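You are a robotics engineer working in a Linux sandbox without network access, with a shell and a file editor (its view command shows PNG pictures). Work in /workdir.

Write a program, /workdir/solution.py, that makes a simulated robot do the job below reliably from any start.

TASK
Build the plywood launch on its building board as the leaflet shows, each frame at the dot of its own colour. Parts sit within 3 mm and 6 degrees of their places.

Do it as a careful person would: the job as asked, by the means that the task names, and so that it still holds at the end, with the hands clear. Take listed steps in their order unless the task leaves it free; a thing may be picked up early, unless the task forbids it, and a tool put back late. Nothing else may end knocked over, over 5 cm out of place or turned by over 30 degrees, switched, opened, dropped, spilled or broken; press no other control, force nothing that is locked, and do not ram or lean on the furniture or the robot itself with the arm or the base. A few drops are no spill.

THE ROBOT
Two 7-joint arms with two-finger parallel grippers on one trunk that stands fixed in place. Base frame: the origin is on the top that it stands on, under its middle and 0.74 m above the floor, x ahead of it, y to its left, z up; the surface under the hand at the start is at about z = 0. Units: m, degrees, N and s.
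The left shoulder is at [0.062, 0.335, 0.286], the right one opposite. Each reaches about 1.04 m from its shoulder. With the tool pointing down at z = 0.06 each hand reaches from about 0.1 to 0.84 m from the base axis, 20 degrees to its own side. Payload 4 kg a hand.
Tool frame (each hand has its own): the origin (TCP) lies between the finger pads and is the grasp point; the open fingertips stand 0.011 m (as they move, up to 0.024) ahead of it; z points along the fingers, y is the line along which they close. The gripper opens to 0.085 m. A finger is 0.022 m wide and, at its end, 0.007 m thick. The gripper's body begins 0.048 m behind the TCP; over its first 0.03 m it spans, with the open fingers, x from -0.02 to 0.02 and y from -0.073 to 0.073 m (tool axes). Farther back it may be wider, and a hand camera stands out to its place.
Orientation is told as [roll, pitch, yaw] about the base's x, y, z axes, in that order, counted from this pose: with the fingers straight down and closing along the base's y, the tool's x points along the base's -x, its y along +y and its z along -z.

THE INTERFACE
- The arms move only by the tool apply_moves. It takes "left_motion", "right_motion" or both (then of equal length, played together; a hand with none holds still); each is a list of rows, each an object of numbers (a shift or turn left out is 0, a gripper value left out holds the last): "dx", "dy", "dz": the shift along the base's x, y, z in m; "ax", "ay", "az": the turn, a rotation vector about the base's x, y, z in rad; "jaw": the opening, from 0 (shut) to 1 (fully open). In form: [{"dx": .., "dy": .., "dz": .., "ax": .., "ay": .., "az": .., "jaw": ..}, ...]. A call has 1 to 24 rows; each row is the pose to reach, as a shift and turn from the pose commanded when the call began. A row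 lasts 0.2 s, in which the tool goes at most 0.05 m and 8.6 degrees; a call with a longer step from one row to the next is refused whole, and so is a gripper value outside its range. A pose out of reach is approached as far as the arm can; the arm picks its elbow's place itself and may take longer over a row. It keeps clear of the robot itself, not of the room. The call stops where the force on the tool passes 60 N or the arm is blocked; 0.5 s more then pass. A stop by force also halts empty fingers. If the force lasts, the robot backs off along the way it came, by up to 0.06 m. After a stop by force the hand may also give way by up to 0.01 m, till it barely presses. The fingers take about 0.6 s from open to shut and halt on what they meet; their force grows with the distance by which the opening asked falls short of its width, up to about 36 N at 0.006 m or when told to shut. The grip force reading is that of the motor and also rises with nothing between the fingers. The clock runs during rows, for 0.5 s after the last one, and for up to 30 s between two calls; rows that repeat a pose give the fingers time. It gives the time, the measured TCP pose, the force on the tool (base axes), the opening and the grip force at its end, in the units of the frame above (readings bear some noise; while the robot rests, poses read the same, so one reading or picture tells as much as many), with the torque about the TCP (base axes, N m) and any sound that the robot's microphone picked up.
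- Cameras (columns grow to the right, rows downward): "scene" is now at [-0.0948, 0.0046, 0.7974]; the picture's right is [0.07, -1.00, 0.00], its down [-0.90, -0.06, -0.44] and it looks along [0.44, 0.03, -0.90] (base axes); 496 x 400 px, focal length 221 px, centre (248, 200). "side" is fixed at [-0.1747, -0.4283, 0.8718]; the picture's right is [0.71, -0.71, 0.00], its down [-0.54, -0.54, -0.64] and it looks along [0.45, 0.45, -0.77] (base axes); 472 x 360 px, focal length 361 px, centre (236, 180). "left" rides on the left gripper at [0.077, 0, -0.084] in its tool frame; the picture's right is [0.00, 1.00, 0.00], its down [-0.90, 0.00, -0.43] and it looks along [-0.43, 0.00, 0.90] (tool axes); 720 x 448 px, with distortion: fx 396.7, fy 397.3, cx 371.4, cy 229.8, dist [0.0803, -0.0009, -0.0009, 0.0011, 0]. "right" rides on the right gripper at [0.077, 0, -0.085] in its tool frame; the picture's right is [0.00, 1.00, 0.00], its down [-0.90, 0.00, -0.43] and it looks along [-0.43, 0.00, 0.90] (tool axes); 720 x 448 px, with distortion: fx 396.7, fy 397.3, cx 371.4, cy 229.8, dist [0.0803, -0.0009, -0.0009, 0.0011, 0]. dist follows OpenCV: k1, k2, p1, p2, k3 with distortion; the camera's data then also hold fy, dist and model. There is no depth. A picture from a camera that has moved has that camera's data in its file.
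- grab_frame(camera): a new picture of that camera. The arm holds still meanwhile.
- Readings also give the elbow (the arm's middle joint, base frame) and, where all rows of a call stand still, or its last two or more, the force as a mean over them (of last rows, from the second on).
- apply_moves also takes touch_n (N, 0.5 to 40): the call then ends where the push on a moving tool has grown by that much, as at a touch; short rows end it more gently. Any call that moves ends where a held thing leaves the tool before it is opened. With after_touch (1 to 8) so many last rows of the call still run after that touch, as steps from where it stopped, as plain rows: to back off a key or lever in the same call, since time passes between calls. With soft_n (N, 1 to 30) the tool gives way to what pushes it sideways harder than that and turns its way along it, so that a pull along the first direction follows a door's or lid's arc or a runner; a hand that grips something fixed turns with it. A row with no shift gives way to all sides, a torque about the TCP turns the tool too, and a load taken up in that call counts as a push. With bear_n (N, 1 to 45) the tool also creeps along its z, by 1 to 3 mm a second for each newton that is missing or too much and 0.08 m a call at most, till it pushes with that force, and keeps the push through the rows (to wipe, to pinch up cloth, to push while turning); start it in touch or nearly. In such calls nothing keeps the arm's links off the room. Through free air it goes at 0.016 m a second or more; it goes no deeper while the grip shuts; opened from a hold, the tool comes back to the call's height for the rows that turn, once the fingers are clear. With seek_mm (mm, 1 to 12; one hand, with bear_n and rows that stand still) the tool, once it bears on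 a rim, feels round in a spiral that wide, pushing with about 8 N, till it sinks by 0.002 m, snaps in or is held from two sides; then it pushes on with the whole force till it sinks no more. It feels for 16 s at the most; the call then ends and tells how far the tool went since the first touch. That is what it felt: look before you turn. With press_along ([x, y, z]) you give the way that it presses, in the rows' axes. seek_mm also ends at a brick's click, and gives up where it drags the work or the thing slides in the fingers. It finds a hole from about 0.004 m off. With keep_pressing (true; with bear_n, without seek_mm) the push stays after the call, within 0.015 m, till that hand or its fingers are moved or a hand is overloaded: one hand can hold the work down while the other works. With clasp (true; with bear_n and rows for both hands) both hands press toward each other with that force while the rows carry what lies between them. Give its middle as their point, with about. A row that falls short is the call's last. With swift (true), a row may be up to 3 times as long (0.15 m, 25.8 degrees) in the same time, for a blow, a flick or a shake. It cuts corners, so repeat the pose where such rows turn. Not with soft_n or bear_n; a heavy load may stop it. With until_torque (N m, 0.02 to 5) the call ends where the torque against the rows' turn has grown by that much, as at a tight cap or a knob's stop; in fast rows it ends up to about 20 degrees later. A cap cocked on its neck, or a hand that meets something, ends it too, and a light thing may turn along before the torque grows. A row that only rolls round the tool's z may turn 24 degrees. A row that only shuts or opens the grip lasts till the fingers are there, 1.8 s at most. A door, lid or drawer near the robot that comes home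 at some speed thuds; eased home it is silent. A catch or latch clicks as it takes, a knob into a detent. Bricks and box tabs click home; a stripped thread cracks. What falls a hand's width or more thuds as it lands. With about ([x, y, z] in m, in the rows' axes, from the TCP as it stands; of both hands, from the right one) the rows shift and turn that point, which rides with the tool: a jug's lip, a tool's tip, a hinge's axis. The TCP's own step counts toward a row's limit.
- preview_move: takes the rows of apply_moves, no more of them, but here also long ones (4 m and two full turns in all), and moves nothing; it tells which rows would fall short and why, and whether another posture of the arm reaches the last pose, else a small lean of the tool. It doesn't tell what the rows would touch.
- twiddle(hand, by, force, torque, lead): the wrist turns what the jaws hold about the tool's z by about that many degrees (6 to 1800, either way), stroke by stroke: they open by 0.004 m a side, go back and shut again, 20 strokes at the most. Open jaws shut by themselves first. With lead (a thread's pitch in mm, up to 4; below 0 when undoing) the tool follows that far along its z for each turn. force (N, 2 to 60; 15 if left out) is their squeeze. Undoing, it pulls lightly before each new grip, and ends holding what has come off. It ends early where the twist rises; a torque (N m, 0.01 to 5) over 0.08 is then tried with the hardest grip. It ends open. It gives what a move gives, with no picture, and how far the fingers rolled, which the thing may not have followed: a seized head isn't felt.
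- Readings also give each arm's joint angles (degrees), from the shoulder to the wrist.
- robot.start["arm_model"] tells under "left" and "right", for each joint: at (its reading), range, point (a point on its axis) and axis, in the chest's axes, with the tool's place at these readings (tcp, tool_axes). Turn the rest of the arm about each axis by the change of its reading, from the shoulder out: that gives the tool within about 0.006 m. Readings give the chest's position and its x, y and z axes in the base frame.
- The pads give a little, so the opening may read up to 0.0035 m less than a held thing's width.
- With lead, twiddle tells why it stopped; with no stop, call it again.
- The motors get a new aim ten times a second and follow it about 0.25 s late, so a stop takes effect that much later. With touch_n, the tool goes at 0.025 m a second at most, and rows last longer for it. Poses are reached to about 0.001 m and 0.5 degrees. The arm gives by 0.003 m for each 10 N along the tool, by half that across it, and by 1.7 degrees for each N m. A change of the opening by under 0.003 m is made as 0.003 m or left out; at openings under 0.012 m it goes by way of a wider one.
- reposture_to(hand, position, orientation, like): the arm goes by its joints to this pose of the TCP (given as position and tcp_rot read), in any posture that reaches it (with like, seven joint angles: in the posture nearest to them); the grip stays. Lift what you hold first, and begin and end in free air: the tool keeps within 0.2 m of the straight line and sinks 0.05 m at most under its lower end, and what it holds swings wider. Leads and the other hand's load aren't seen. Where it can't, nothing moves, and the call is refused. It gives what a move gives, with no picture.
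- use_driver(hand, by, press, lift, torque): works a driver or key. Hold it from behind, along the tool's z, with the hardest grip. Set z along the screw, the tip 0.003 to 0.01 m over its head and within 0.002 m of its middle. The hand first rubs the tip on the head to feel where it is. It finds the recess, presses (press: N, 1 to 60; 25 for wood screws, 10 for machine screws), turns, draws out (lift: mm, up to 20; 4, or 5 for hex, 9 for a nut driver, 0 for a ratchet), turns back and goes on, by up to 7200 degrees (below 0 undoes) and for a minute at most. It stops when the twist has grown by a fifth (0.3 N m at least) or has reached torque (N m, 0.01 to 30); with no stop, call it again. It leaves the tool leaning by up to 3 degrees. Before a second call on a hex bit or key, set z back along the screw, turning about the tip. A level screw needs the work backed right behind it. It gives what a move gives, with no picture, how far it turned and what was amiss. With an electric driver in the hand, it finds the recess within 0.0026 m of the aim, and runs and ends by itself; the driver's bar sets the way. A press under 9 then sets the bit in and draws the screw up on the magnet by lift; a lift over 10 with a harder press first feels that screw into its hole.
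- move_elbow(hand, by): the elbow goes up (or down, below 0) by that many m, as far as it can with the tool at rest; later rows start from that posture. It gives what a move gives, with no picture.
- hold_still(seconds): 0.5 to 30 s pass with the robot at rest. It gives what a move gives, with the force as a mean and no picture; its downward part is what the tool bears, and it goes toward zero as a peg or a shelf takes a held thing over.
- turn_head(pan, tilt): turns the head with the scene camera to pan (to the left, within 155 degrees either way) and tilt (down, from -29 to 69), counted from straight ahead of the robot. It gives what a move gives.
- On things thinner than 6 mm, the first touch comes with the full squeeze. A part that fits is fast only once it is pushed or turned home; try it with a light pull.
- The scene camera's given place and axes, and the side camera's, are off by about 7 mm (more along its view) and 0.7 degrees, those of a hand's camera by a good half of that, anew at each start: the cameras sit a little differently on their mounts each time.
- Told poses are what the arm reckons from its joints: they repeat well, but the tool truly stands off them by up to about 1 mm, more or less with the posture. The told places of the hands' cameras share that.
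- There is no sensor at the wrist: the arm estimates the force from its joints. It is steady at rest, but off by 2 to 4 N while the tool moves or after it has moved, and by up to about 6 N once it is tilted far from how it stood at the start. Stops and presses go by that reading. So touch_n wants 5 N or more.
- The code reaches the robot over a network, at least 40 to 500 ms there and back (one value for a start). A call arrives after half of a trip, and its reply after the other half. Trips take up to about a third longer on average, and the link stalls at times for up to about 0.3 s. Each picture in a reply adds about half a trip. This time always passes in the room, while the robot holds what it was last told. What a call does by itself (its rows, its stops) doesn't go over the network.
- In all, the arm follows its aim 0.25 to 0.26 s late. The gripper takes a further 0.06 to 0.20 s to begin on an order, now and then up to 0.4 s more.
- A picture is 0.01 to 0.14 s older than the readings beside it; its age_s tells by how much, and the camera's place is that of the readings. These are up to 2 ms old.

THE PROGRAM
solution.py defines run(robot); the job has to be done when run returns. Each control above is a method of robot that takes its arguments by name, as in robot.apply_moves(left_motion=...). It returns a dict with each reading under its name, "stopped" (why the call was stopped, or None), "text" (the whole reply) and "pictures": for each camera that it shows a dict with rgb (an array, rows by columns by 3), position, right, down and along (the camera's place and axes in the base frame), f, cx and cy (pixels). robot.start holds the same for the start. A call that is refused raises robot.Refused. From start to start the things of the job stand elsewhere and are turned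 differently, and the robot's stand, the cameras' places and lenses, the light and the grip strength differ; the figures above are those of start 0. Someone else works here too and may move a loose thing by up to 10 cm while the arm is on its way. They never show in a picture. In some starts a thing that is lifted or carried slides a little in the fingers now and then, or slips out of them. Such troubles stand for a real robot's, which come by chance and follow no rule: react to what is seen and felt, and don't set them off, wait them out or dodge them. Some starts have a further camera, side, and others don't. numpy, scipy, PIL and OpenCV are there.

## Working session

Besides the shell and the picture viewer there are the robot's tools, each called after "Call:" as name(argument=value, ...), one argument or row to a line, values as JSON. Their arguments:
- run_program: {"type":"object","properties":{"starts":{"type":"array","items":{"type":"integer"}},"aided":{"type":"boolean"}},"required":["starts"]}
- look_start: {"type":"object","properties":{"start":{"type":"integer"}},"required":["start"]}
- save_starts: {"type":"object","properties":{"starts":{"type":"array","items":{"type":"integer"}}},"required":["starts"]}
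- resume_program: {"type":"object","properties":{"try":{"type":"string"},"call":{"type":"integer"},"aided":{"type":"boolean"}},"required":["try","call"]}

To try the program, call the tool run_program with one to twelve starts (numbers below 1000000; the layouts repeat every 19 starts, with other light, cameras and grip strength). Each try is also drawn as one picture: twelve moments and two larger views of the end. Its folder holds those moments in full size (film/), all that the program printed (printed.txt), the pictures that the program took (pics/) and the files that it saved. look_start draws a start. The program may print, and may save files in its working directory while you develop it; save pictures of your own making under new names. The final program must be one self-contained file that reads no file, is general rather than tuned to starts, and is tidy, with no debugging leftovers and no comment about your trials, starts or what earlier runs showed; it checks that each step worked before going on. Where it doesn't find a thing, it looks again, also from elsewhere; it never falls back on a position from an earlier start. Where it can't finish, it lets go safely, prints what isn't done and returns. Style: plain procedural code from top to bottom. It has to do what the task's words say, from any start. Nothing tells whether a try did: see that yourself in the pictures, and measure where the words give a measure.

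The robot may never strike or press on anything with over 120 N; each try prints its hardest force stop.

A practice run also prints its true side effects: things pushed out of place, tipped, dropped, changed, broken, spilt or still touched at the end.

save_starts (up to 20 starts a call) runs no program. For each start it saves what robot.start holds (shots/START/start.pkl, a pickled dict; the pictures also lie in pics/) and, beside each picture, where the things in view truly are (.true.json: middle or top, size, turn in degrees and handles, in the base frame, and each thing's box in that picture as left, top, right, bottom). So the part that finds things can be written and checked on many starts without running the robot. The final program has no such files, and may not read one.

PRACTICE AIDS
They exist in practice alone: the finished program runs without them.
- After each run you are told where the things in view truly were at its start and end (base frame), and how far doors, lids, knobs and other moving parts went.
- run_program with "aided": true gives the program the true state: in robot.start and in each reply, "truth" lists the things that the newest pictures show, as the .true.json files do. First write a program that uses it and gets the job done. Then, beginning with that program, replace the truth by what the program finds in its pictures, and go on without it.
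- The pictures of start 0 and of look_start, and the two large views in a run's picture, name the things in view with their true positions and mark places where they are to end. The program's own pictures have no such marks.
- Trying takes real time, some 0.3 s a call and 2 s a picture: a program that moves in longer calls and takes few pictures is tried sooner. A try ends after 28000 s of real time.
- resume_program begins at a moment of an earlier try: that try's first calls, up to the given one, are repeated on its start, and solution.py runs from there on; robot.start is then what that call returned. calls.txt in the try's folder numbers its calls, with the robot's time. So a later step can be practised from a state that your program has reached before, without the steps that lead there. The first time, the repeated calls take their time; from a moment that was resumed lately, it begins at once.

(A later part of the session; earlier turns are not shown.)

```bash
cd /workdir; cat p4_arm.py
```

```text
# ---------------------------------------------------------------- what the program knows as it goes

HANDS = ("left", "right")
cell = {}


class Trouble(Exception):
    """A step that didn't work out."""


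class Blocked(Trouble):
    """A move that the arm can't make."""


def other(hand):
    return HANDS[1 - HANDS.index(hand)]


def tool_pose(hand):
    reading = cell["reading"]
    rotation = Rotation.from_euler("xyz", reading[hand + "_tcp_rot"], degrees=True).as_matrix()
    return pose(reading[hand + "_position"], rotation) @ TOOL_DOWN


def joints(hand):
    return np.array(cell["reading"][hand + "_joint angles"], float)


def opening(hand):
    return float(np.clip(cell["reading"][hand + "_opening"], 0, FULL_OPENING))


# ---------------------------------------------------------------- the arms' kinematics

def arm_chain(hand, angles):
    """For rows of joint angles: a point on each joint's axis, the axes, and the tool's pose."""
    start = cell["start"]
    model = start["arm_model"][hand]
    turns = np.radians(angles - model["at"])
    R = np.tile(np.array(start["chest axes"], float).T, (len(angles), 1, 1))
    p = np.tile(np.array(start["chest position"], float), (len(angles), 1))
    points, axes = [], []
    for k, (point, axis) in enumerate(zip(np.array(model["point"]), unit(np.array(model["axis"])))):
        points.append(R @ point + p)
        axes.append(R @ axis)
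        R = R @ Rotation.from_rotvec(turns[:, k, None] * axis).as_matrix()
        p = points[-1] - R @ point
    tools = np.tile(np.eye(4), (len(angles), 1, 1))
    tools[:, :3, :3] = R @ np.array(model["tool_axes"]).T
    tools[:, :3, 3] = R @ np.array(model["tcp"]) + p
    return np.stack(points, 1), np.stack(axes, 1), tools


def shoulder(hand):
    start = cell["start"]
    return start["chest position"] + np.array(start["arm_model"][hand]["point"][0]) @ start["chest axes"]


def reach(hand, angles, goal, rounds=12):
    """From each row of joint angles, the least change that brings the tool to the goal; and whether it got there."""
    angles = np.array(angles, float)
    for _ in range(rounds):
        points, axes, tools = arm_chain(hand, angles)
        miss = np.c_[goal[:3, 3] - tools[:, :3, 3],
                     0.3 * Rotation.from_matrix(goal[:3, :3] @ tools[:, :3, :3].transpose(0, 2, 1)).as_rotvec()]
        there = np.linalg.norm(miss, axis=1) < 0.3 * MM
        if there.all():
            break
        J = np.concatenate([np.cross(axes, tools[:, None, :3, 3] - points), 0.3 * axes], 2)
        step = (J @ np.linalg.solve(J.transpose(0, 2, 1) @ J + 1e-4 * np.eye(6), miss[..., None]))[..., 0]
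        angles += np.degrees(step / np.maximum(1, abs(step).max(1, keepdims=True) / 0.6))
    return angles, there


def joint_room(hand, angles):
    """Degrees to spare at the tightest joint; the joints that turn about the links count less."""
    limits = np.array(cell["start"]["arm_model"][hand]["range"])
    return (np.minimum(angles - limits[:, 0], limits[:, 1] - angles) * [0.4, 1, 0.4, 2, 0.4, 1, 0.4]).min(1)


def arm_balls(points):
    """Middles and radii of balls that cover the arm from the shoulder to the wrist's last joint."""
    links = [(1, 3, (0, 0.25, 0.5, 0.75)), (3, 5, (0, 0.25, 0.5, 0.75)), (5, 6, (0, 0.35, 0.7, 1))]
    middles = [points[:, a] + t * (points[:, b] - points[:, a]) for a, b, steps in links for t in steps]
    return np.stack(middles, 1), np.array([65, 55, 50, 55, 70, 50, 45, 45, 60, 45, 42, 42]) * MM


# ---------------------------------------------------------------- the room

def to_segment(points, a, b):
    a, b = np.array(a, float), np.array(b, float)
    t = np.clip((points - a) @ (b - a) / ((b - a) @ (b - a)), 0, 1)
    return length(points - a - t[..., None] * (b - a))


def to_box(points, low, high):
    inside = np.minimum(points - low, high - points)
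    return length(np.minimum(inside, 0)) - np.maximum(least(inside), 0)


def to_furniture(points):
    """Distance to the two walls and to the leaflets that stand behind the building board."""
    x, y, _ = np.moveaxis(carry(inv(cell["board"]), points), -1, 0)
    room = np.minimum(x + 0.44, 0.505 - y)
    for leaflet in cell["leaflets"]:
        x, y, z = np.moveaxis(carry(inv(leaflet), points), -1, 0)
        beside, before = abs(x) - 0.213, np.maximum(0.498 * z - 0.867 * (y + 0.003), z - 0.268)
        room = np.minimum(room, np.where((beside > 0) & (before > 0), np.hypot(beside, before), np.maximum(beside, before)))
    return room


def to_column(points, hand):
    foot = shoulder(hand)
    return np.minimum(to_segment(points, (*foot[:2], 0), (*foot[:2], 0.2)) - 0.048,
                      length(points - (*foot[:2], 0.286)) - 0.068)


def to_robot(points, hand, rivals=None):
    """Distance to the head's post and to the other arm, as it stands or else in any of the rival postures."""
    post = np.minimum(to_segment(points, (-0.01, 0, 0.09), (-0.12, 0, 0.8)) - 0.03,
                      to_box(points, np.array([-0.07, -0.045, 0]), np.array([0.07, 0.045, 0.095])))
    room = np.minimum(post, to_column(points, other(hand)))
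    hand_balls = np.array([(0, 0, 0, 35), (0, 0, -45, 70), (0, 0, -120, 58), (65, 0, -110, 52), (55, 0, -155, 60)]) * MM
    if other(hand) in cell["held"]:
        thing = cell["held"][other(hand)]
        hand_balls = np.r_[hand_balls, [(*point, 0.015) for point in part_points(thing["kind"], thing["in hand"], 24)]]
    places, _, tools = arm_chain(other(hand), np.array([joints(other(hand))] if rivals is None else rivals))
    middles, radii = arm_balls(places)
    for arm, tool in zip(middles, tools):
        gaps = cdist(points.reshape(-1, 3), np.r_[arm, carry(tool, hand_balls[:, :3])]) - np.r_[radii, hand_balls[:, 3]]
        room = np.minimum(room, least(gaps).reshape(room.shape))
    return room


def arm_room(hand, angles, load, rivals=None):
    """For rows of joint angles, the room (m) about the arm and about the points that ride with the tool."""
    points, _, tools = arm_chain(hand, angles)
    middles, radii = arm_balls(points)
    arm = np.minimum(np.minimum(to_furniture(middles), to_robot(middles, hand, rivals)), middles[..., 2] - 0.09)
    arm[:, 6:] = np.minimum(arm[:, 6:], to_column(middles[:, 6:], hand))
    riders = load @ tools[:, :3, :3].transpose(0, 2, 1) + tools[:, None, :3, 3]
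    about = np.minimum(np.minimum(to_furniture(riders), to_robot(riders, hand, rivals)), to_column(riders, hand))
    return np.minimum((arm - radii)[:, 1:].min(1), about.min(1))


def best_posture(hand, goals, load, rivals=None, margin=0.009):
    """Joint angles at the first of the goals from which the arm goes best along all of them, and their cost."""
    side = 1 if hand == "left" else -1
    to_wrist = carry(goals[0], (0, 0, -0.31)) - shoulder(hand)
    bearing = np.degrees(np.arctan2(to_wrist[1], to_wrist[0]))
    last = side * (heading(goals[0] @ TOOL_DOWN) - bearing)
    seeds = [(-side * bearing + k * swing, 15 + 0.4 * abs(swing), swing, 105, 0, 60, 180 - last)
             for swing in (-75, -50, -25, -10, 0, 10, 25, 50, 75) for k in (0.4, 0.9)]
    angles, good = reach(hand, seeds, goals[0], 16)
    first = angles = (angles[good] + 180) % 360 - 180
    cost = np.zeros(len(first))
    for goal in goals:
        if not len(first):
            break
        angles, there = reach(hand, angles, goal)
        spare, room = joint_room(hand, angles), arm_room(hand, angles, load, rivals)
        elbow = arm_chain(hand, angles)[0][:, 3, 2]
        cost = np.maximum(cost, 0.1 * np.maximum(15 - spare, 0) + 60 * np.maximum(0.04 - room, 0) + 3 * (0.71 - elbow)
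                          + 0.003 * abs(angles[:, 2]))
        good = there & (spare > 4) & (room > margin)
        first, angles, cost = first[good], angles[good], cost[good]
    return (first[np.argmin(cost)], cost.min()) if len(first) else (None, np.inf)


# ---------------------------------------------------------------- things on the bench

def obstacles(without=None):
    """All that stands on the bench, as (shape, pose)."""
    return cell["fixtures"] + [(SHAPES[thing["kind"]], thing["pose"]) for thing in cell["things"]
                               if thing["pose"] is not None and thing is not without]


def cloud(things):
    return np.concatenate([carry(T, model["skin"]) for model, T in things] + [np.zeros((0, 3))])


def relief(things, step, spread):
    """A function that gives the height of the things under points, on a grid of this step; each is spread by so many cells."""
    def index(points):
        return tuple(np.moveaxis(np.clip((points[..., :2] + 1) / step, 0, len(heights) - 1).astype(int), -1, 0))

    points, heights = cloud(things), np.zeros((round(2 / step),) * 2, np.float32)
    np.maximum.at(heights, index(points), points[:, 2])
    heights = cv2.erode(cv2.dilate(heights, np.ones((2 * spread + 5,) * 2)), np.ones((5, 5)))
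    return lambda places: heights[index(places)]


def skyline():
    """A function that gives the height that the hands keep above when they travel."""
    heights = relief(obstacles(), 0.01, 3)
    return lambda places: np.maximum(heights(places), 0.05 if cell["fixtures"] else 0.11)


def bench_room(tool, width):
    """The hand's room above the mat, which the fingertips may graze."""
    return min(0.03, carry(tool, hand_corners(width))[:, 2].min() + 0.002)


def hand_room(tool, width, points, room=None):
    """The distance from the hand at this pose and opening to the nearest of the points; at most the room given, else that above the mat."""
    room = bench_room(tool, width) if room is None else room
    local = carry(inv(tool), points)
    local = local[(abs(local[:, 0]) < 0.13) & (abs(local[:, 1]) < 0.1) & (local[:, 2] < 0.055)]
    for b in hand_boxes(width) * MM:
        margin = max(room, 0)
        near = (local[:, 2] < b[5] + margin) & (local[:, 0] > b[0] - margin) & (local[:, 0] < b[1] + margin)
        room = to_box(local[near], b[0::2], b[1::2]).min(initial=room)
    return room


def part_points(kind, T, count):
    own = SHAPES[kind]["points"]
    return carry(T, own[::max(1, len(own) // count)])


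def load_with(width, kind=None, in_hand=None):
    """Points of a hand and of the part that it holds, in the tool's frame."""
    return hand_corners(width) if kind is None else np.r_[hand_corners(width), part_points(kind, in_hand, 60)]


def load_of(hand):
    thing = cell["held"].get(hand, {})
    return load_with(opening(hand), thing.get("kind"), thing.get("in hand"))


# ---------------------------------------------------------------- moving

def holds(hand, width):
    """Whether the fingers stand about as far apart as a part is wide."""
    return width - min(0.005, 0.7 * width) < opening(hand) < width + 0.004


def held_pose(hand):
    return tool_pose(hand) @ cell["held"][hand]["in hand"]


def lose_track(thing, T, fallen):
    """Notes that a part is no longer at the pose T, and whether it may have fallen over."""
    thing.update(pose=None, home=False, last=T, fallen=fallen)


def send(command, **arguments):
    try:
        cell["reading"] = getattr(cell["robot"], command)(**arguments)
    except cell["robot"].Refused as refusal:
        note("refusal", str(refusal)[:200])  # DEV
        raise Blocked(f"{command} was refused: {refusal}") from None
    if "left the tool" in (cell["reading"]["stopped"] or ""):
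        note("LEFT", cell["reading"]["stopped"])  # DEV
        cell["reading"] = cell["robot"].hold_still(seconds=1)
    for hand in list(cell["held"]):
        if not holds(hand, cell["held"][hand]["width"]):
            lose_track(cell["held"][hand], held_pose(hand), True)
            thing = cell["held"].pop(hand)
            note("LOST", cell["reading"]["stopped"], opening(hand), brief(tool_pose(hand)))  # DEV
            send("hold_still", seconds=1)
            note("then", cell["reading"]["stopped"], opening(hand))  # DEV
            raise Trouble(f"the {thing['kind']} slipped out of the fingers")
    return cell["reading"]


def rows_to(hand, goal, step):
    now = tool_pose(hand)
    way = np.r_[goal[:3, 3] - now[:3, 3], Rotation.from_matrix(goal[:3, :3] @ now[:3, :3].T).as_rotvec()]
    count = int(np.ceil(max(min(np.linalg.norm(way[:3]) / step, 24), np.linalg.norm(way[3:]) / 0.12, 1)))
    return [dict(zip(("dx", "dy", "dz", "ax", "ay", "az"), (way * k / count).tolist())) for k in range(1, count + 1)]


def move(hand, goal, step=0.03, **options):
    """A short, straight move of the tool."""
    return send("apply_moves", **{hand + "_motion": rows_to(hand, goal, step)}, **options)


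def arrived(hand, goal):
    distance, angle = difference(tool_pose(hand), goal)
    return distance < 0.006 and angle < 3


def check_arrived(hand, goal):
    if not arrived(hand, goal):
        note("SHORT", "%.3f m %.1f deg" % difference(tool_pose(hand), goal), cell["reading"][hand + "_wrist_force"])  # DEV
        raise Blocked(f"the {hand} hand didn't get there ({cell['reading']['stopped'] or 'it fell short'})")


def move_freely(hand, goal, step=0.03):
    """A move through free air; if it falls short with nothing pushing on the hand, it is made good once."""
    reading = move(hand, goal, step)
    if not arrived(hand, goal) and not reading["stopped"] and length(np.array(reading[hand + "_wrist_force"])) < 10:
        move(hand, goal, step)
    check_arrived(hand, goal)


def move_exactly(hand, goal):
    """A move that is made good till the readings agree with the goal."""
    for _ in range(3):
        move_freely(hand, goal, 0.01)
        distance, angle = difference(tool_pose(hand), goal)
        if distance < 0.0003 and angle < 0.2:
            break


def set_opening(hand, width):
    send("apply_moves", **{hand + "_motion": [{"jaw": float(np.clip(width / FULL_OPENING, 0, 1))}] * 2})


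def headroom(hand, angles, load, heights):
    """For rows of joint angles, how far the points that ride with the tool are above the things on the bench."""
    tools = arm_chain(hand, angles)[2]
    riders = load @ tools[:, :3, :3].transpose(0, 2, 1) + tools[:, None, :3, 3]
    return (riders[..., 2] - heights(riders)).min(1)


def way_is_clear(hand, start, end, load, heights):
    """Whether the arm can go straight by its joints between two postures."""
    angles = np.linspace(start, end, max(3, int(abs(end - start).max() / 4)))
    tcp = arm_chain(hand, angles)[2][:, :3, 3]
    if to_segment(tcp, tcp[0], tcp[-1] + 1e-6).max() > 0.15 or tcp[:, 2].min() < min(tcp[[0, -1], 2]) - 0.035:
        return False
    if headroom(hand, angles, load, heights).min() < 0.018:
        return False
    room = arm_room(hand, angles, load)
    return bool((room > np.minimum(0.025, np.minimum(room[0], room[-1]) - 0.002)).all())


def ladder(hand, T, start, load, heights):
    """(Pose, posture) pairs above a pose of the tool, clear of all things, that it can go straight to: right up, else aslant."""
    [start], _ = reach(hand, [start], T)
    needed = min(arm_room(hand, start[None], load)[0] - 0.002, 0.009)
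    lowest = min(headroom(hand, start[None], load, heights)[0] - 0.001, 0.02)
    for way in [UP] + [carry(turn("z", yaw), (0.8, 0, 1)) for yaw in range(0, 360, 45)]:
        rungs, angles = [], start
        for rise in np.arange(0, 0.3, 0.025):
            [angles], [there] = reach(hand, [angles], shift(*rise * way) @ T)
            above = headroom(hand, angles[None], load, heights)[0]
            if not there or joint_room(hand, angles[None])[0] < 1 or arm_room(hand, angles[None], load)[0] < needed or above < lowest:
                break
            if above > 0.02:
                rungs.append((shift(*rise * way) @ T, angles))
        if rungs:
            return rungs[:1] + rungs[1:6:2]
    return []


def plan_way(hand, goal, angles, barred):
    """The (pose, posture) pairs of a short way: straight up, on by the joints, and to straight above the goal."""
    load, heights, random = load_of(hand), skyline(), np.random.default_rng(len(barred))
    starts, ends = ladder(hand, tool_pose(hand), joints(hand), load, heights), ladder(hand, goal, angles, load, heights)
    if not starts or not ends:
        raise Blocked(f"the {hand} hand has no room to rise")
    between = starts[0][1] + random.uniform(-0.3, 1.3, (600, 1)).clip(0, 1) * (ends[0][1] - starts[0][1])
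    between += random.normal(0, 1, (600, 7)) * random.uniform(0.3, 1, (600, 1)) * [35, 25, 25, 25, 25, 25, 30]
    good = ((joint_room(hand, between) > 6) & (arm_room(hand, between, load) > 0.04) & (headroom(hand, between, load, heights) > 0.04)
            & (arm_chain(hand, between)[2][:, 2, 2] < 0.2))
    stops = starts + ends + [(arm_chain(hand, q[None])[2][0], q) for q in between[good][:80]]
    postures = np.array([q for _, q in stops])
    last = range(len(starts), len(starts) + len(ends))
    costs = abs(postures[:, None] - postures).max(2) + 40
    costs[:, last] += [200 * T[2, 3] for T, _ in ends]
    queue = [(200 * T[2, 3] + costs[k, last].min(), 200 * T[2, 3], [k]) for k, (T, _) in enumerate(starts)]
    reached = set()
    while queue:
        _, cost, way = heapq.heappop(queue)
        if way[-1] in reached or (len(way) > 1 and (any(abs(postures[way[-2:]] - leg).max() < 12 for leg in barred)
                                                    or not way_is_clear(hand, *postures[way[-2:]], load, heights))):
            continue
        if way[-1] in last:
            return [stops[k] for k in way]
        reached.add(way[-1])
        for k in set(range(len(starts), len(stops))) - reached:
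            step = cost + costs[way[-1], k]
            heapq.heappush(queue, (step + (0 if k in last else costs[k, last].min()), step, way + [k]))
    raise Blocked(f"the {hand} arm has no clear way")


def swing(hand, angles):
    """Goes by the joints to a posture; the robot tips a held thing only a little at a time, so that takes several stages."""
    ups = arm_chain(hand, np.linspace(joints(hand), angles, 20))[2][:, 2, :3]
    stages = 1 + int(length(np.diff(ups, axis=0)).sum() / 0.45) * (hand in cell["held"])
    for posture in np.linspace(joints(hand), angles, stages + 1)[1:]:
        [T] = arm_chain(hand, posture[None])[2]
        rotation = Rotation.from_matrix(T[:3, :3] @ TOOL_DOWN[:3, :3]).as_euler("xyz", degrees=True)
        send("reposture_to", hand=hand, position=T[:3, 3].tolist(), orientation=rotation.tolist(), like=posture.tolist())
        if not arrived(hand, T):
            break


def travel(hand, goal, angles=None):
    """Takes the tool up, over everything on the bench, and down to the goal."""
    if angles is None:
        angles = best_posture(hand, [goal], load_of(hand))[0]
    if angles is None:
        raise Blocked(f"the {hand} arm has no posture for the place")
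    barred = []
    while len(barred) < 5:
        way = plan_way(hand, goal, angles, barred)
        if way[0][0][2, 3] > tool_pose(hand)[2, 3] + 0.003:
            move_freely(hand, way[0][0])
        for (_, before), (T, posture) in zip(way, way[1:]):
            try:
                swing(hand, posture)
            except Blocked:
                note("refused", hand, np.round(before), np.round(posture))  # DEV
                barred.append(np.array([before, posture]))
                break
            check_arrived(hand, T)
        else:
            if way[-1][0][2, 3] > goal[2, 3] + 0.003:
                move_freely(hand, goal)
            return
    raise Blocked(f"the {hand} arm has no way that the robot takes")


def upright(position, yaw, lean=0):
    """The tool pointing down; a lean above 0 tips the fingers toward the camera's side."""
    return pose(position) @ turn("z", yaw) @ turn("y", lean) @ TOOL_DOWN


def park(hand):
    """Takes the hand up and aside, out of the other arm's way."""
    if hand == "left":
        goal = upright((0.33, cell["board"][1, 3] + 0.28, 0.3), 180)
    else:
        goal = upright((0.27, -0.6, 0.3), 130)
    if difference(tool_pose(hand), goal)[0] > 0.02:
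        travel(hand, goal)
    cell["parked"][hand] = joints(hand)


def alone(hand):
    """The other arm's posture as it will be when the hand works by itself."""
    return [cell["parked"][other(hand)]]
```

```bash
cd /workdir; cat p7_survey.py; cat p2_shapes.py | sed -n 1,143p
```

```text
# ---------------------------------------------------------------- looking over the bench

# Points of the bench in the boat's frame (mm), with the camera's distance, the hand's yaw and its lean.
# The first three of each hand show the board.
TOUR = {
    "left": [(110, 0, 0.28, 110, 5), (90, 150, 0.40, 180, 20), (110, -20, 0.36, -100, 10),
             (-220, -40, 0.42, 180, 10), (-230, 230, 0.42, 180, 25)],
    "right": [(150, 0, 0.28, -110, 5), (160, -50, 0.40, 190, 10), (190, 90, 0.38, 100, 15),
              (440, -20, 0.42, 180, 10), (430, 270, 0.42, 180, 25)],
}
BENCH = ((0.08, 0.08, 0), (0.42, 0.52))


def find_board():
    """The rough poses of the board and the leaflets, from the head's camera."""
    view = as_view("scene", cell["start"]["pictures"]["scene"])
    looks = [(*spot_board(view), view)]
    for pan, down in ((0, 64), (25, 60), (-25, 60), (0, 50), (50, 60), (-50, 60)):
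        if looks[-1][0] < 1.47:
            send("turn_head", pan=pan, tilt=down)
            view = take_picture("scene")
            looks.append((*spot_board(view), view))
    merit, board, view = max(looks, key=lambda look: look[0])
    if merit < 1.3:
        raise Trouble("the building board wasn't found")
    cell["board"] = board
    cell["leaflets"] = [fit_leaflet(board @ shift(0.05, 0.265), [view], [0.1, 0.06, 0.15]), board @ shift(0.826, 0.277)]


def fit_leaflet(T, views, ranges):
    def place(x):
        return T @ nudge(np.r_[x[:2], 0, 0, 0, x[2]])

    return place(fit([(view, SHAPES["leaflet"], place) for view in views], [0.06, 0.05, 0.1], ranges)[0])


def tour(hand, turned=0):
    """The hand's pictures of its half of the bench, each with the readings that go with it."""
    park(other(hand))
    set_opening(hand, FULL_OPENING)
    views = []
    for x, y, distance, yaw, lean in TOUR[hand]:
        for change in (turned, turned + 20, turned - 20):
            goal = looking_at(carry(cell["board"], (x * MM, y * MM, 0)), distance, yaw + change, lean)
            angles = best_posture(hand, [goal], load_of(hand))[0]
            if angles is not None:
                travel(hand, goal, angles)
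                views.append(take_picture(hand))
                break
    return views


def rests_of(kind):
    return [shift(z=0.004 if kind in ("keel", "stringer", "mast") or kind.endswith("frame") else 0)]


def known_things(without=None):
    return [(SHAPES[thing["kind"]], thing["pose"]) for thing in cell["things"] if thing["pose"] is not None and thing is not without]


def survey():
    """Measures the cameras' mounts, the board, the racks and where the parts lie."""
    find_board()
    rough = cell["board"]
    views = {hand: tour(hand) for hand in HANDS}
    park("right")
    boards = [calibrate(hand, [views[hand][k] for k in (2, 0, 1)]) for hand in HANDS]
    board = cell["board"] = boards[0] @ nudge(six_of(inv(boards[0]) @ boards[1]) / 2)
    views = views["left"] + views["right"]
    for view in views:
        view["pose"] = view["told"] @ cell["mount"][view["camera"]]
    cell["leaflets"] = [fit_leaflet(board @ inv(rough) @ T, views, [0.03, 0.025, 0.06]) for T in cell["leaflets"]]
    cell["fixtures"] = [(SHAPES["board"], board), (SHAPES["next kit"], board)]
    racks = {}
    for kind, middle in (("keel rack", (0.135, 0.16, 0)), ("frame rack", (-0.15, 0.06, 0))):
        T, sure = find(kind, views, [np.eye(4)], [], carry(board, middle), (0.22, 0.25))
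        if sure > 0.2:
            cell["fixtures"].append((SHAPES[kind], T))
            racks[kind.split()[0]] = T[:3, 3]
    for thing in sorted(cell["things"], key=lambda thing: list(LOOKS).index(thing["kind"])):
        rack = racks.get(thing["kind"].split()[-1])
        if rack is None or not spot(thing, views, rack, (0.18, 0.18)):
            spot(thing, views, carry(board, BENCH[0]), BENCH[1])
        if thing["kind"] == "mast" and thing["pose"] is not None:
            cell["fixtures"].append((SHAPES["mast stand"], pose(thing["pose"][:3, 3] * [1, 1, 0])))


def spot(thing, views, middle, reach):
    """Looks for a part in pictures and notes its pose; tells whether it is there."""
    others = known_things(thing)
    slots = [rack @ shift(x, y, 0.004) for model, rack in cell["fixtures"] if model is SHAPES["frame rack"] and thing["kind"].endswith("frame")
             for x in (-0.0525, 0, 0.0525) for y in (-0.065, 0.065)]
    slots = [slot for slot in slots if all(difference(slot, T)[0] > 0.01 for _, T in others)]
    T, sure = find(thing["kind"], views, rests_of(thing["kind"]), others, middle, reach, slots)
    note("spot", thing["kind"], round(sure, 2), None if T is None else brief(inv(cell["board"]) @ T))  # DEV
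    if sure < 0.17:
        return False
    note_pose(thing, T, leeway(thing["kind"]))
    if thing["kind"] == "wheelhouse":
        thing["bow"] = 0
        note_bow(thing, views)
    return True


def note_pose(thing, T, ranges, views=()):
    """Notes where a loose part lies, how far it may be off that, and the pictures that its height rests on."""
    thing.update(pose=T, leeway=ranges, views=list(views), last=None)


def spot_fallen(thing, views, middle, reach):
    """Looks for a part that may lie in any way, then again from close by, and notes its pose; tells whether it is there."""
    kind, model, others = thing["kind"], SHAPES[thing["kind"]], obstacles(thing)
    radius = length(model["points"] - middle_of(model)).max()
    T, share = find_fallen(kind, views, others, middle, reach, [T for T in (thing["last"], seat_of(thing)) if T is not None])
    note("fallen", kind, round(share, 2), brief(inv(cell["board"]) @ T))  # DEV
    dump_views(thing, views, middle, reach)  # DEV
    if share < 0.45:
        return False
    middle = carry(T, middle_of(model))
    views = views_of(middle, 0.19 + radius, (-5, 10, -20, 25), 4)
    T, share = find_fallen(kind, views, others, middle, (radius + 0.01,) * 2, [T])
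    note("closer", kind, laid_flat(kind, T) is not None, round(share, 2), brief(inv(cell["board"]) @ T), true_error(kind, T))  # DEV
    dump_views(thing, views, middle, (radius + 0.01,) * 2, T)  # DEV
    if share < 0.55:
        return False
    if FITS[kind][0] == 0:
        T = T @ turn("z", np.degrees(np.arctan2(T[2, 1], T[2, 0])))
    if laid_flat(kind, T) is not None:
        note_pose(thing, laid_flat(kind, T), np.array([0.004, 0.004, 0, 0, 0, min(0.004 / radius, 0.1)]))
    else:
        note_pose(thing, T, np.array([0.003] * 3 + [min(0.002 / radius, 0.1)] * 3), views)
    if kind == "wheelhouse":
        thing["bow"] = 0
        note_bow(thing, views)
    return True


def note_bow(thing, views):
    """Adds what the views show of the way that the wheelhouse faces."""
    thing["bow"] += bow_first(thing["pose"], views, obstacles(thing))
    if thing["bow"] < 0:
        thing["pose"], thing["bow"] = thing["pose"] @ turn("z", 180), -thing["bow"]


def views_of(point, distance, leans, count):
    """Pictures of a point from several sides, by the hand that is best placed for it."""
    options, points = [], cloud(obstacles())
    for hand in HANDS:
        for yaw in range(0, 360, 30):
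            for rank, lean in enumerate(leans):
                goal = looking_at(point, distance, yaw, lean)
                angles, cost = best_posture(hand, [goal], load_with(FULL_OPENING), alone(hand))
                sight = np.linspace(carry(goal @ CAMERA_MOUNT, (0, 0, 0)), point, 30)[:-3]
                if angles is not None and hand_room(goal, FULL_OPENING, points) > 0.025 and to_furniture(sight).min() > 0.005:
                    options.append((cost + rank, hand, yaw, goal))
                    break
    chosen, views = [], []
    for _, hand, yaw, goal in sorted(options, key=lambda option: option[0]):
        if len(chosen) < count and all(abs((yaw - seen + 180) % 360 - 180) > 80 for _, seen, _ in chosen):
            chosen.append((hand, yaw, goal))
    for hand, _, goal in sorted(chosen, key=lambda choice: choice[:2]):
        park(other(hand))
        travel(hand, goal)
        set_opening(hand, FULL_OPENING)
        views.append(take_picture(hand))
        views[-1]["screens"] += [(SHAPES["leaflet stand"], T) for T in cell["leaflets"]]
    if not views:
        raise Trouble("no hand can look at the place")
    return views


def look_for(thing):
    """Finds a part anew: first about where it was last seen, then all over the bench, from two sets of places."""
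    def found(views, middle, reach):
        return (not thing["fallen"] and spot(thing, views, middle, reach)) or spot_fallen(thing, views, middle, reach)

    model = SHAPES[thing["kind"]]
    if thing["last"] is not None:
        last, radius = carry(thing["last"], middle_of(model)), length(model["points"]).max()
        if found(views_of(last * [1, 1, 0], 0.33 + radius / 2, (10, 25, -5), 4), last, (0.13 + radius,) * 2):
            return
    for turned in (0, 35):
        if found(tour("left", turned) + tour("right", -turned), carry(cell["board"], BENCH[0]), BENCH[1]):
            return
    thing["last"] = None
    raise Trouble(f"the {thing['kind']} wasn't found")


# ---------------------------------------------------------------- shapes (sizes in mm)

def box(x0, x1, y0, y1):
    return [(x0, y0), (x1, y0), (x1, y1), (x0, y1)]


def ring(radius, x=0, y=0):
    return [(x + radius * np.cos(a), y + radius * np.sin(a)) for a in np.linspace(0, 2 * np.pi, 28, endpoint=False)]


def prism(loops, z0, z1, place=np.eye(4)):
    """Outlines (the first outside, the others holes) drawn out from z0 to z1. With z0 == z1 it is a print."""
    return {"loops": [np.array(loop, float) * MM for loop in loops], "z": (z0 * MM, z1 * MM), "place": place}


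def along_x(loops, x0, x1):
    """A prism whose outline is given as (y, z)."""
    return prism(loops, x0, x1, turn("z", 90) @ turn("x", 90))


def along_y(loops, y0, y1):
    """A prism whose outline is given as (x, z)."""
    return prism(loops, -y1, -y0, turn("x", 90))


def mirrored(half):
    """An outline that is the same on both sides of its second axis, from its half."""
    return half + [(-a, b) for a, b in reversed(half) if a]


def lifted(item, flat, z):
    """Points of a prism's outline plane at the level z, in the shape's frame."""
    return carry(item["place"], np.c_[flat, np.full(len(flat), z)])


def dotted(loop, step):
    """The corners of an outline, with more points between them."""
    return np.concatenate([np.linspace(a, b, int(length(b - a) / step) + 1, endpoint=False) for a, b in zip(loop, np.roll(loop, -1, 0))])


def shape(prisms, step=1.5, unseen=()):
    """Solids, points along their edges and points all over their skin. The unseen prisms are solid but add no edges."""
    rows, solids, skin = [], [], []

    def add_edge(a, b, place, left=np.zeros(3), right=np.zeros(3)):
        count = max(1, int(round(length(b - a) / (step * MM))))
        points = carry(place, a + np.outer((np.arange(count) + 0.5) / count, b - a))
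        rows.extend(np.c_[points, np.tile((np.array([unit(b - a), left, right]) @ place[:3, :3].T).ravel(), (count, 1))])

    for item in prisms:
        z0, z1 = item["z"]
        for loop in item["loops"]:
            for before, here, after in zip(np.roll(loop, 1, 0), loop, np.roll(loop, -1, 0)):
                for z in sorted({z0, z1}):
                    add_edge(np.r_[here, z], np.r_[after, z], item["place"])
                if z1 > z0:
                    sides = [np.cross(unit(np.r_[d, 0]), UP) for d in (here - before, after - here)]
                    add_edge(np.r_[here, z0], np.r_[here, z1], item["place"], *(sides if sides[0] @ sides[1] > 0.9 else []))
    for item in list(prisms) + list(unseen):
        if item["z"][1] > item["z"][0]:
            (z0, z1), corners = item["z"], np.concatenate(item["loops"])
            solids.append({"into": inv(item["place"]), "z": item["z"], "from": corners,
                           "to": np.concatenate([np.roll(loop, -1, 0) for loop in item["loops"]]),
                           "faces": [[lifted(item, dotted(loop, 0.04), z) for loop in item["loops"]] for z in (z0, z1)]})
            grid = np.stack(np.meshgrid(*map(np.arange, corners.min(0), corners.max(0), [0.006] * 2)), -1).reshape(-1, 2)
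            skin += [lifted(item, grid[within(solids[-1], grid)], z) for z in (z0, z1)]
            skin += [lifted(item, dotted(loop, 0.004), z) for loop in item["loops"] for z in np.linspace(z0, z1, int((z1 - z0) / 0.005) + 2)]
    rows = np.array(rows).reshape(-1, 12)
    return {"points": rows[:, :3], "tangents": rows[:, 3:6], "sides": (rows[:, 6:9], rows[:, 9:]), "solids": solids,
            "skin": np.concatenate([rows[:, :3]] + skin)}


def middle_of(model):
    return (model["points"].min(0) + model["points"].max(0)) / 2


def merged(things):
    """One shape of several, given as (shape, pose)."""
    def directions(pick):
        return np.concatenate([pick(model) @ T[:3, :3].T for model, T in things])

    return {"points": np.concatenate([carry(T, model["points"]) for model, T in things]),
            "tangents": directions(lambda model: model["tangents"]),
            "sides": (directions(lambda model: model["sides"][0]), directions(lambda model: model["sides"][1])),
            "solids": [{**solid, "into": solid["into"] @ inv(T)} for model, T in things for solid in model["solids"]]}


def within(solid, flat):
    a, b = solid["from"], solid["to"]
    x, y = flat[:, :1], flat[:, 1:2]
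    spans = (a[:, 1] > y) != (b[:, 1] > y)
    slope = (b[:, 0] - a[:, 0]) / np.where(a[:, 1] == b[:, 1], 1, b[:, 1] - a[:, 1])
    return (spans & (x < a[:, 0] + (y - a[:, 1]) * slope)).sum(1) % 2 == 1


def hidden(eye, points, things):
    """Which of the points lie, seen from the eye, behind any of the things, given as (shape, pose)."""
    def side(p, q, r):
        return (q[..., 0] - p[..., 0]) * (r[..., 1] - p[..., 1]) > (q[..., 1] - p[..., 1]) * (r[..., 0] - p[..., 0])

    out = np.zeros(len(points), bool)
    points = points + 0.5 * MM * unit(eye - points)
    for model, T in things:
        for solid in model["solids"]:
            into = solid["into"] @ inv(T)
            e = carry(into, eye)
            d = carry(into, points) - e
            ends = (np.array(solid["z"]) - e[2]) / np.where(abs(d[:, 2:]) < 1e-9, 1e-9, d[:, 2:])
            t0, t1 = np.maximum(least(ends), 0), np.minimum(-least(-ends), 1)
            p, q = e[:2] + t0[:, None] * d[:, :2], e[:2] + t1[:, None] * d[:, :2]
            a, b = solid["from"], solid["to"]
            near = np.flatnonzero(~out & (t0 < t1) & (least(np.minimum(np.maximum(p, q) - a.min(0), a.max(0) - np.minimum(p, q))) > 0))
            if len(near):
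                p, q = p[near, None], q[near, None]
                crosses = (side(p, q, a) != side(p, q, b)) & (side(a, b, p) != side(a, b, q))
                out[near] = crosses.any(1) | within(solid, p[:, 0])
    return out


def paint(mask, solids, to_pixels):
    """Fills the outlines of solids in a mask."""
    for solid in solids:
        lower, upper = [[np.round(to_pixels(loop) * 8).astype(np.int32) for loop in face] for face in solid["faces"]]
        if min(loop.min() for loop in lower + upper) > -9999 * 8:
            for face in (lower, upper):
                cv2.fillPoly(mask, face, 1, shift=3)
            for a, b in zip(lower, upper):
                for side in np.stack([a, b, np.roll(b, 1, 0), np.roll(a, 1, 0)], 1):
                    cv2.fillConvexPoly(mask, side, 1, shift=3)
    return mask


def silhouette(view, things):
    mask = np.zeros(view["rgb"].shape[:2], np.uint8)
    for model, T in things:
        paint(mask, model["solids"], lambda points: project(view, carry(T, points)))
    return mask


def grown(mask, pixels):
    return cv2.dilate(mask, cv2.getStructuringElement(cv2.MORPH_ELLIPSE, (2 * pixels + 1,) * 2))
```

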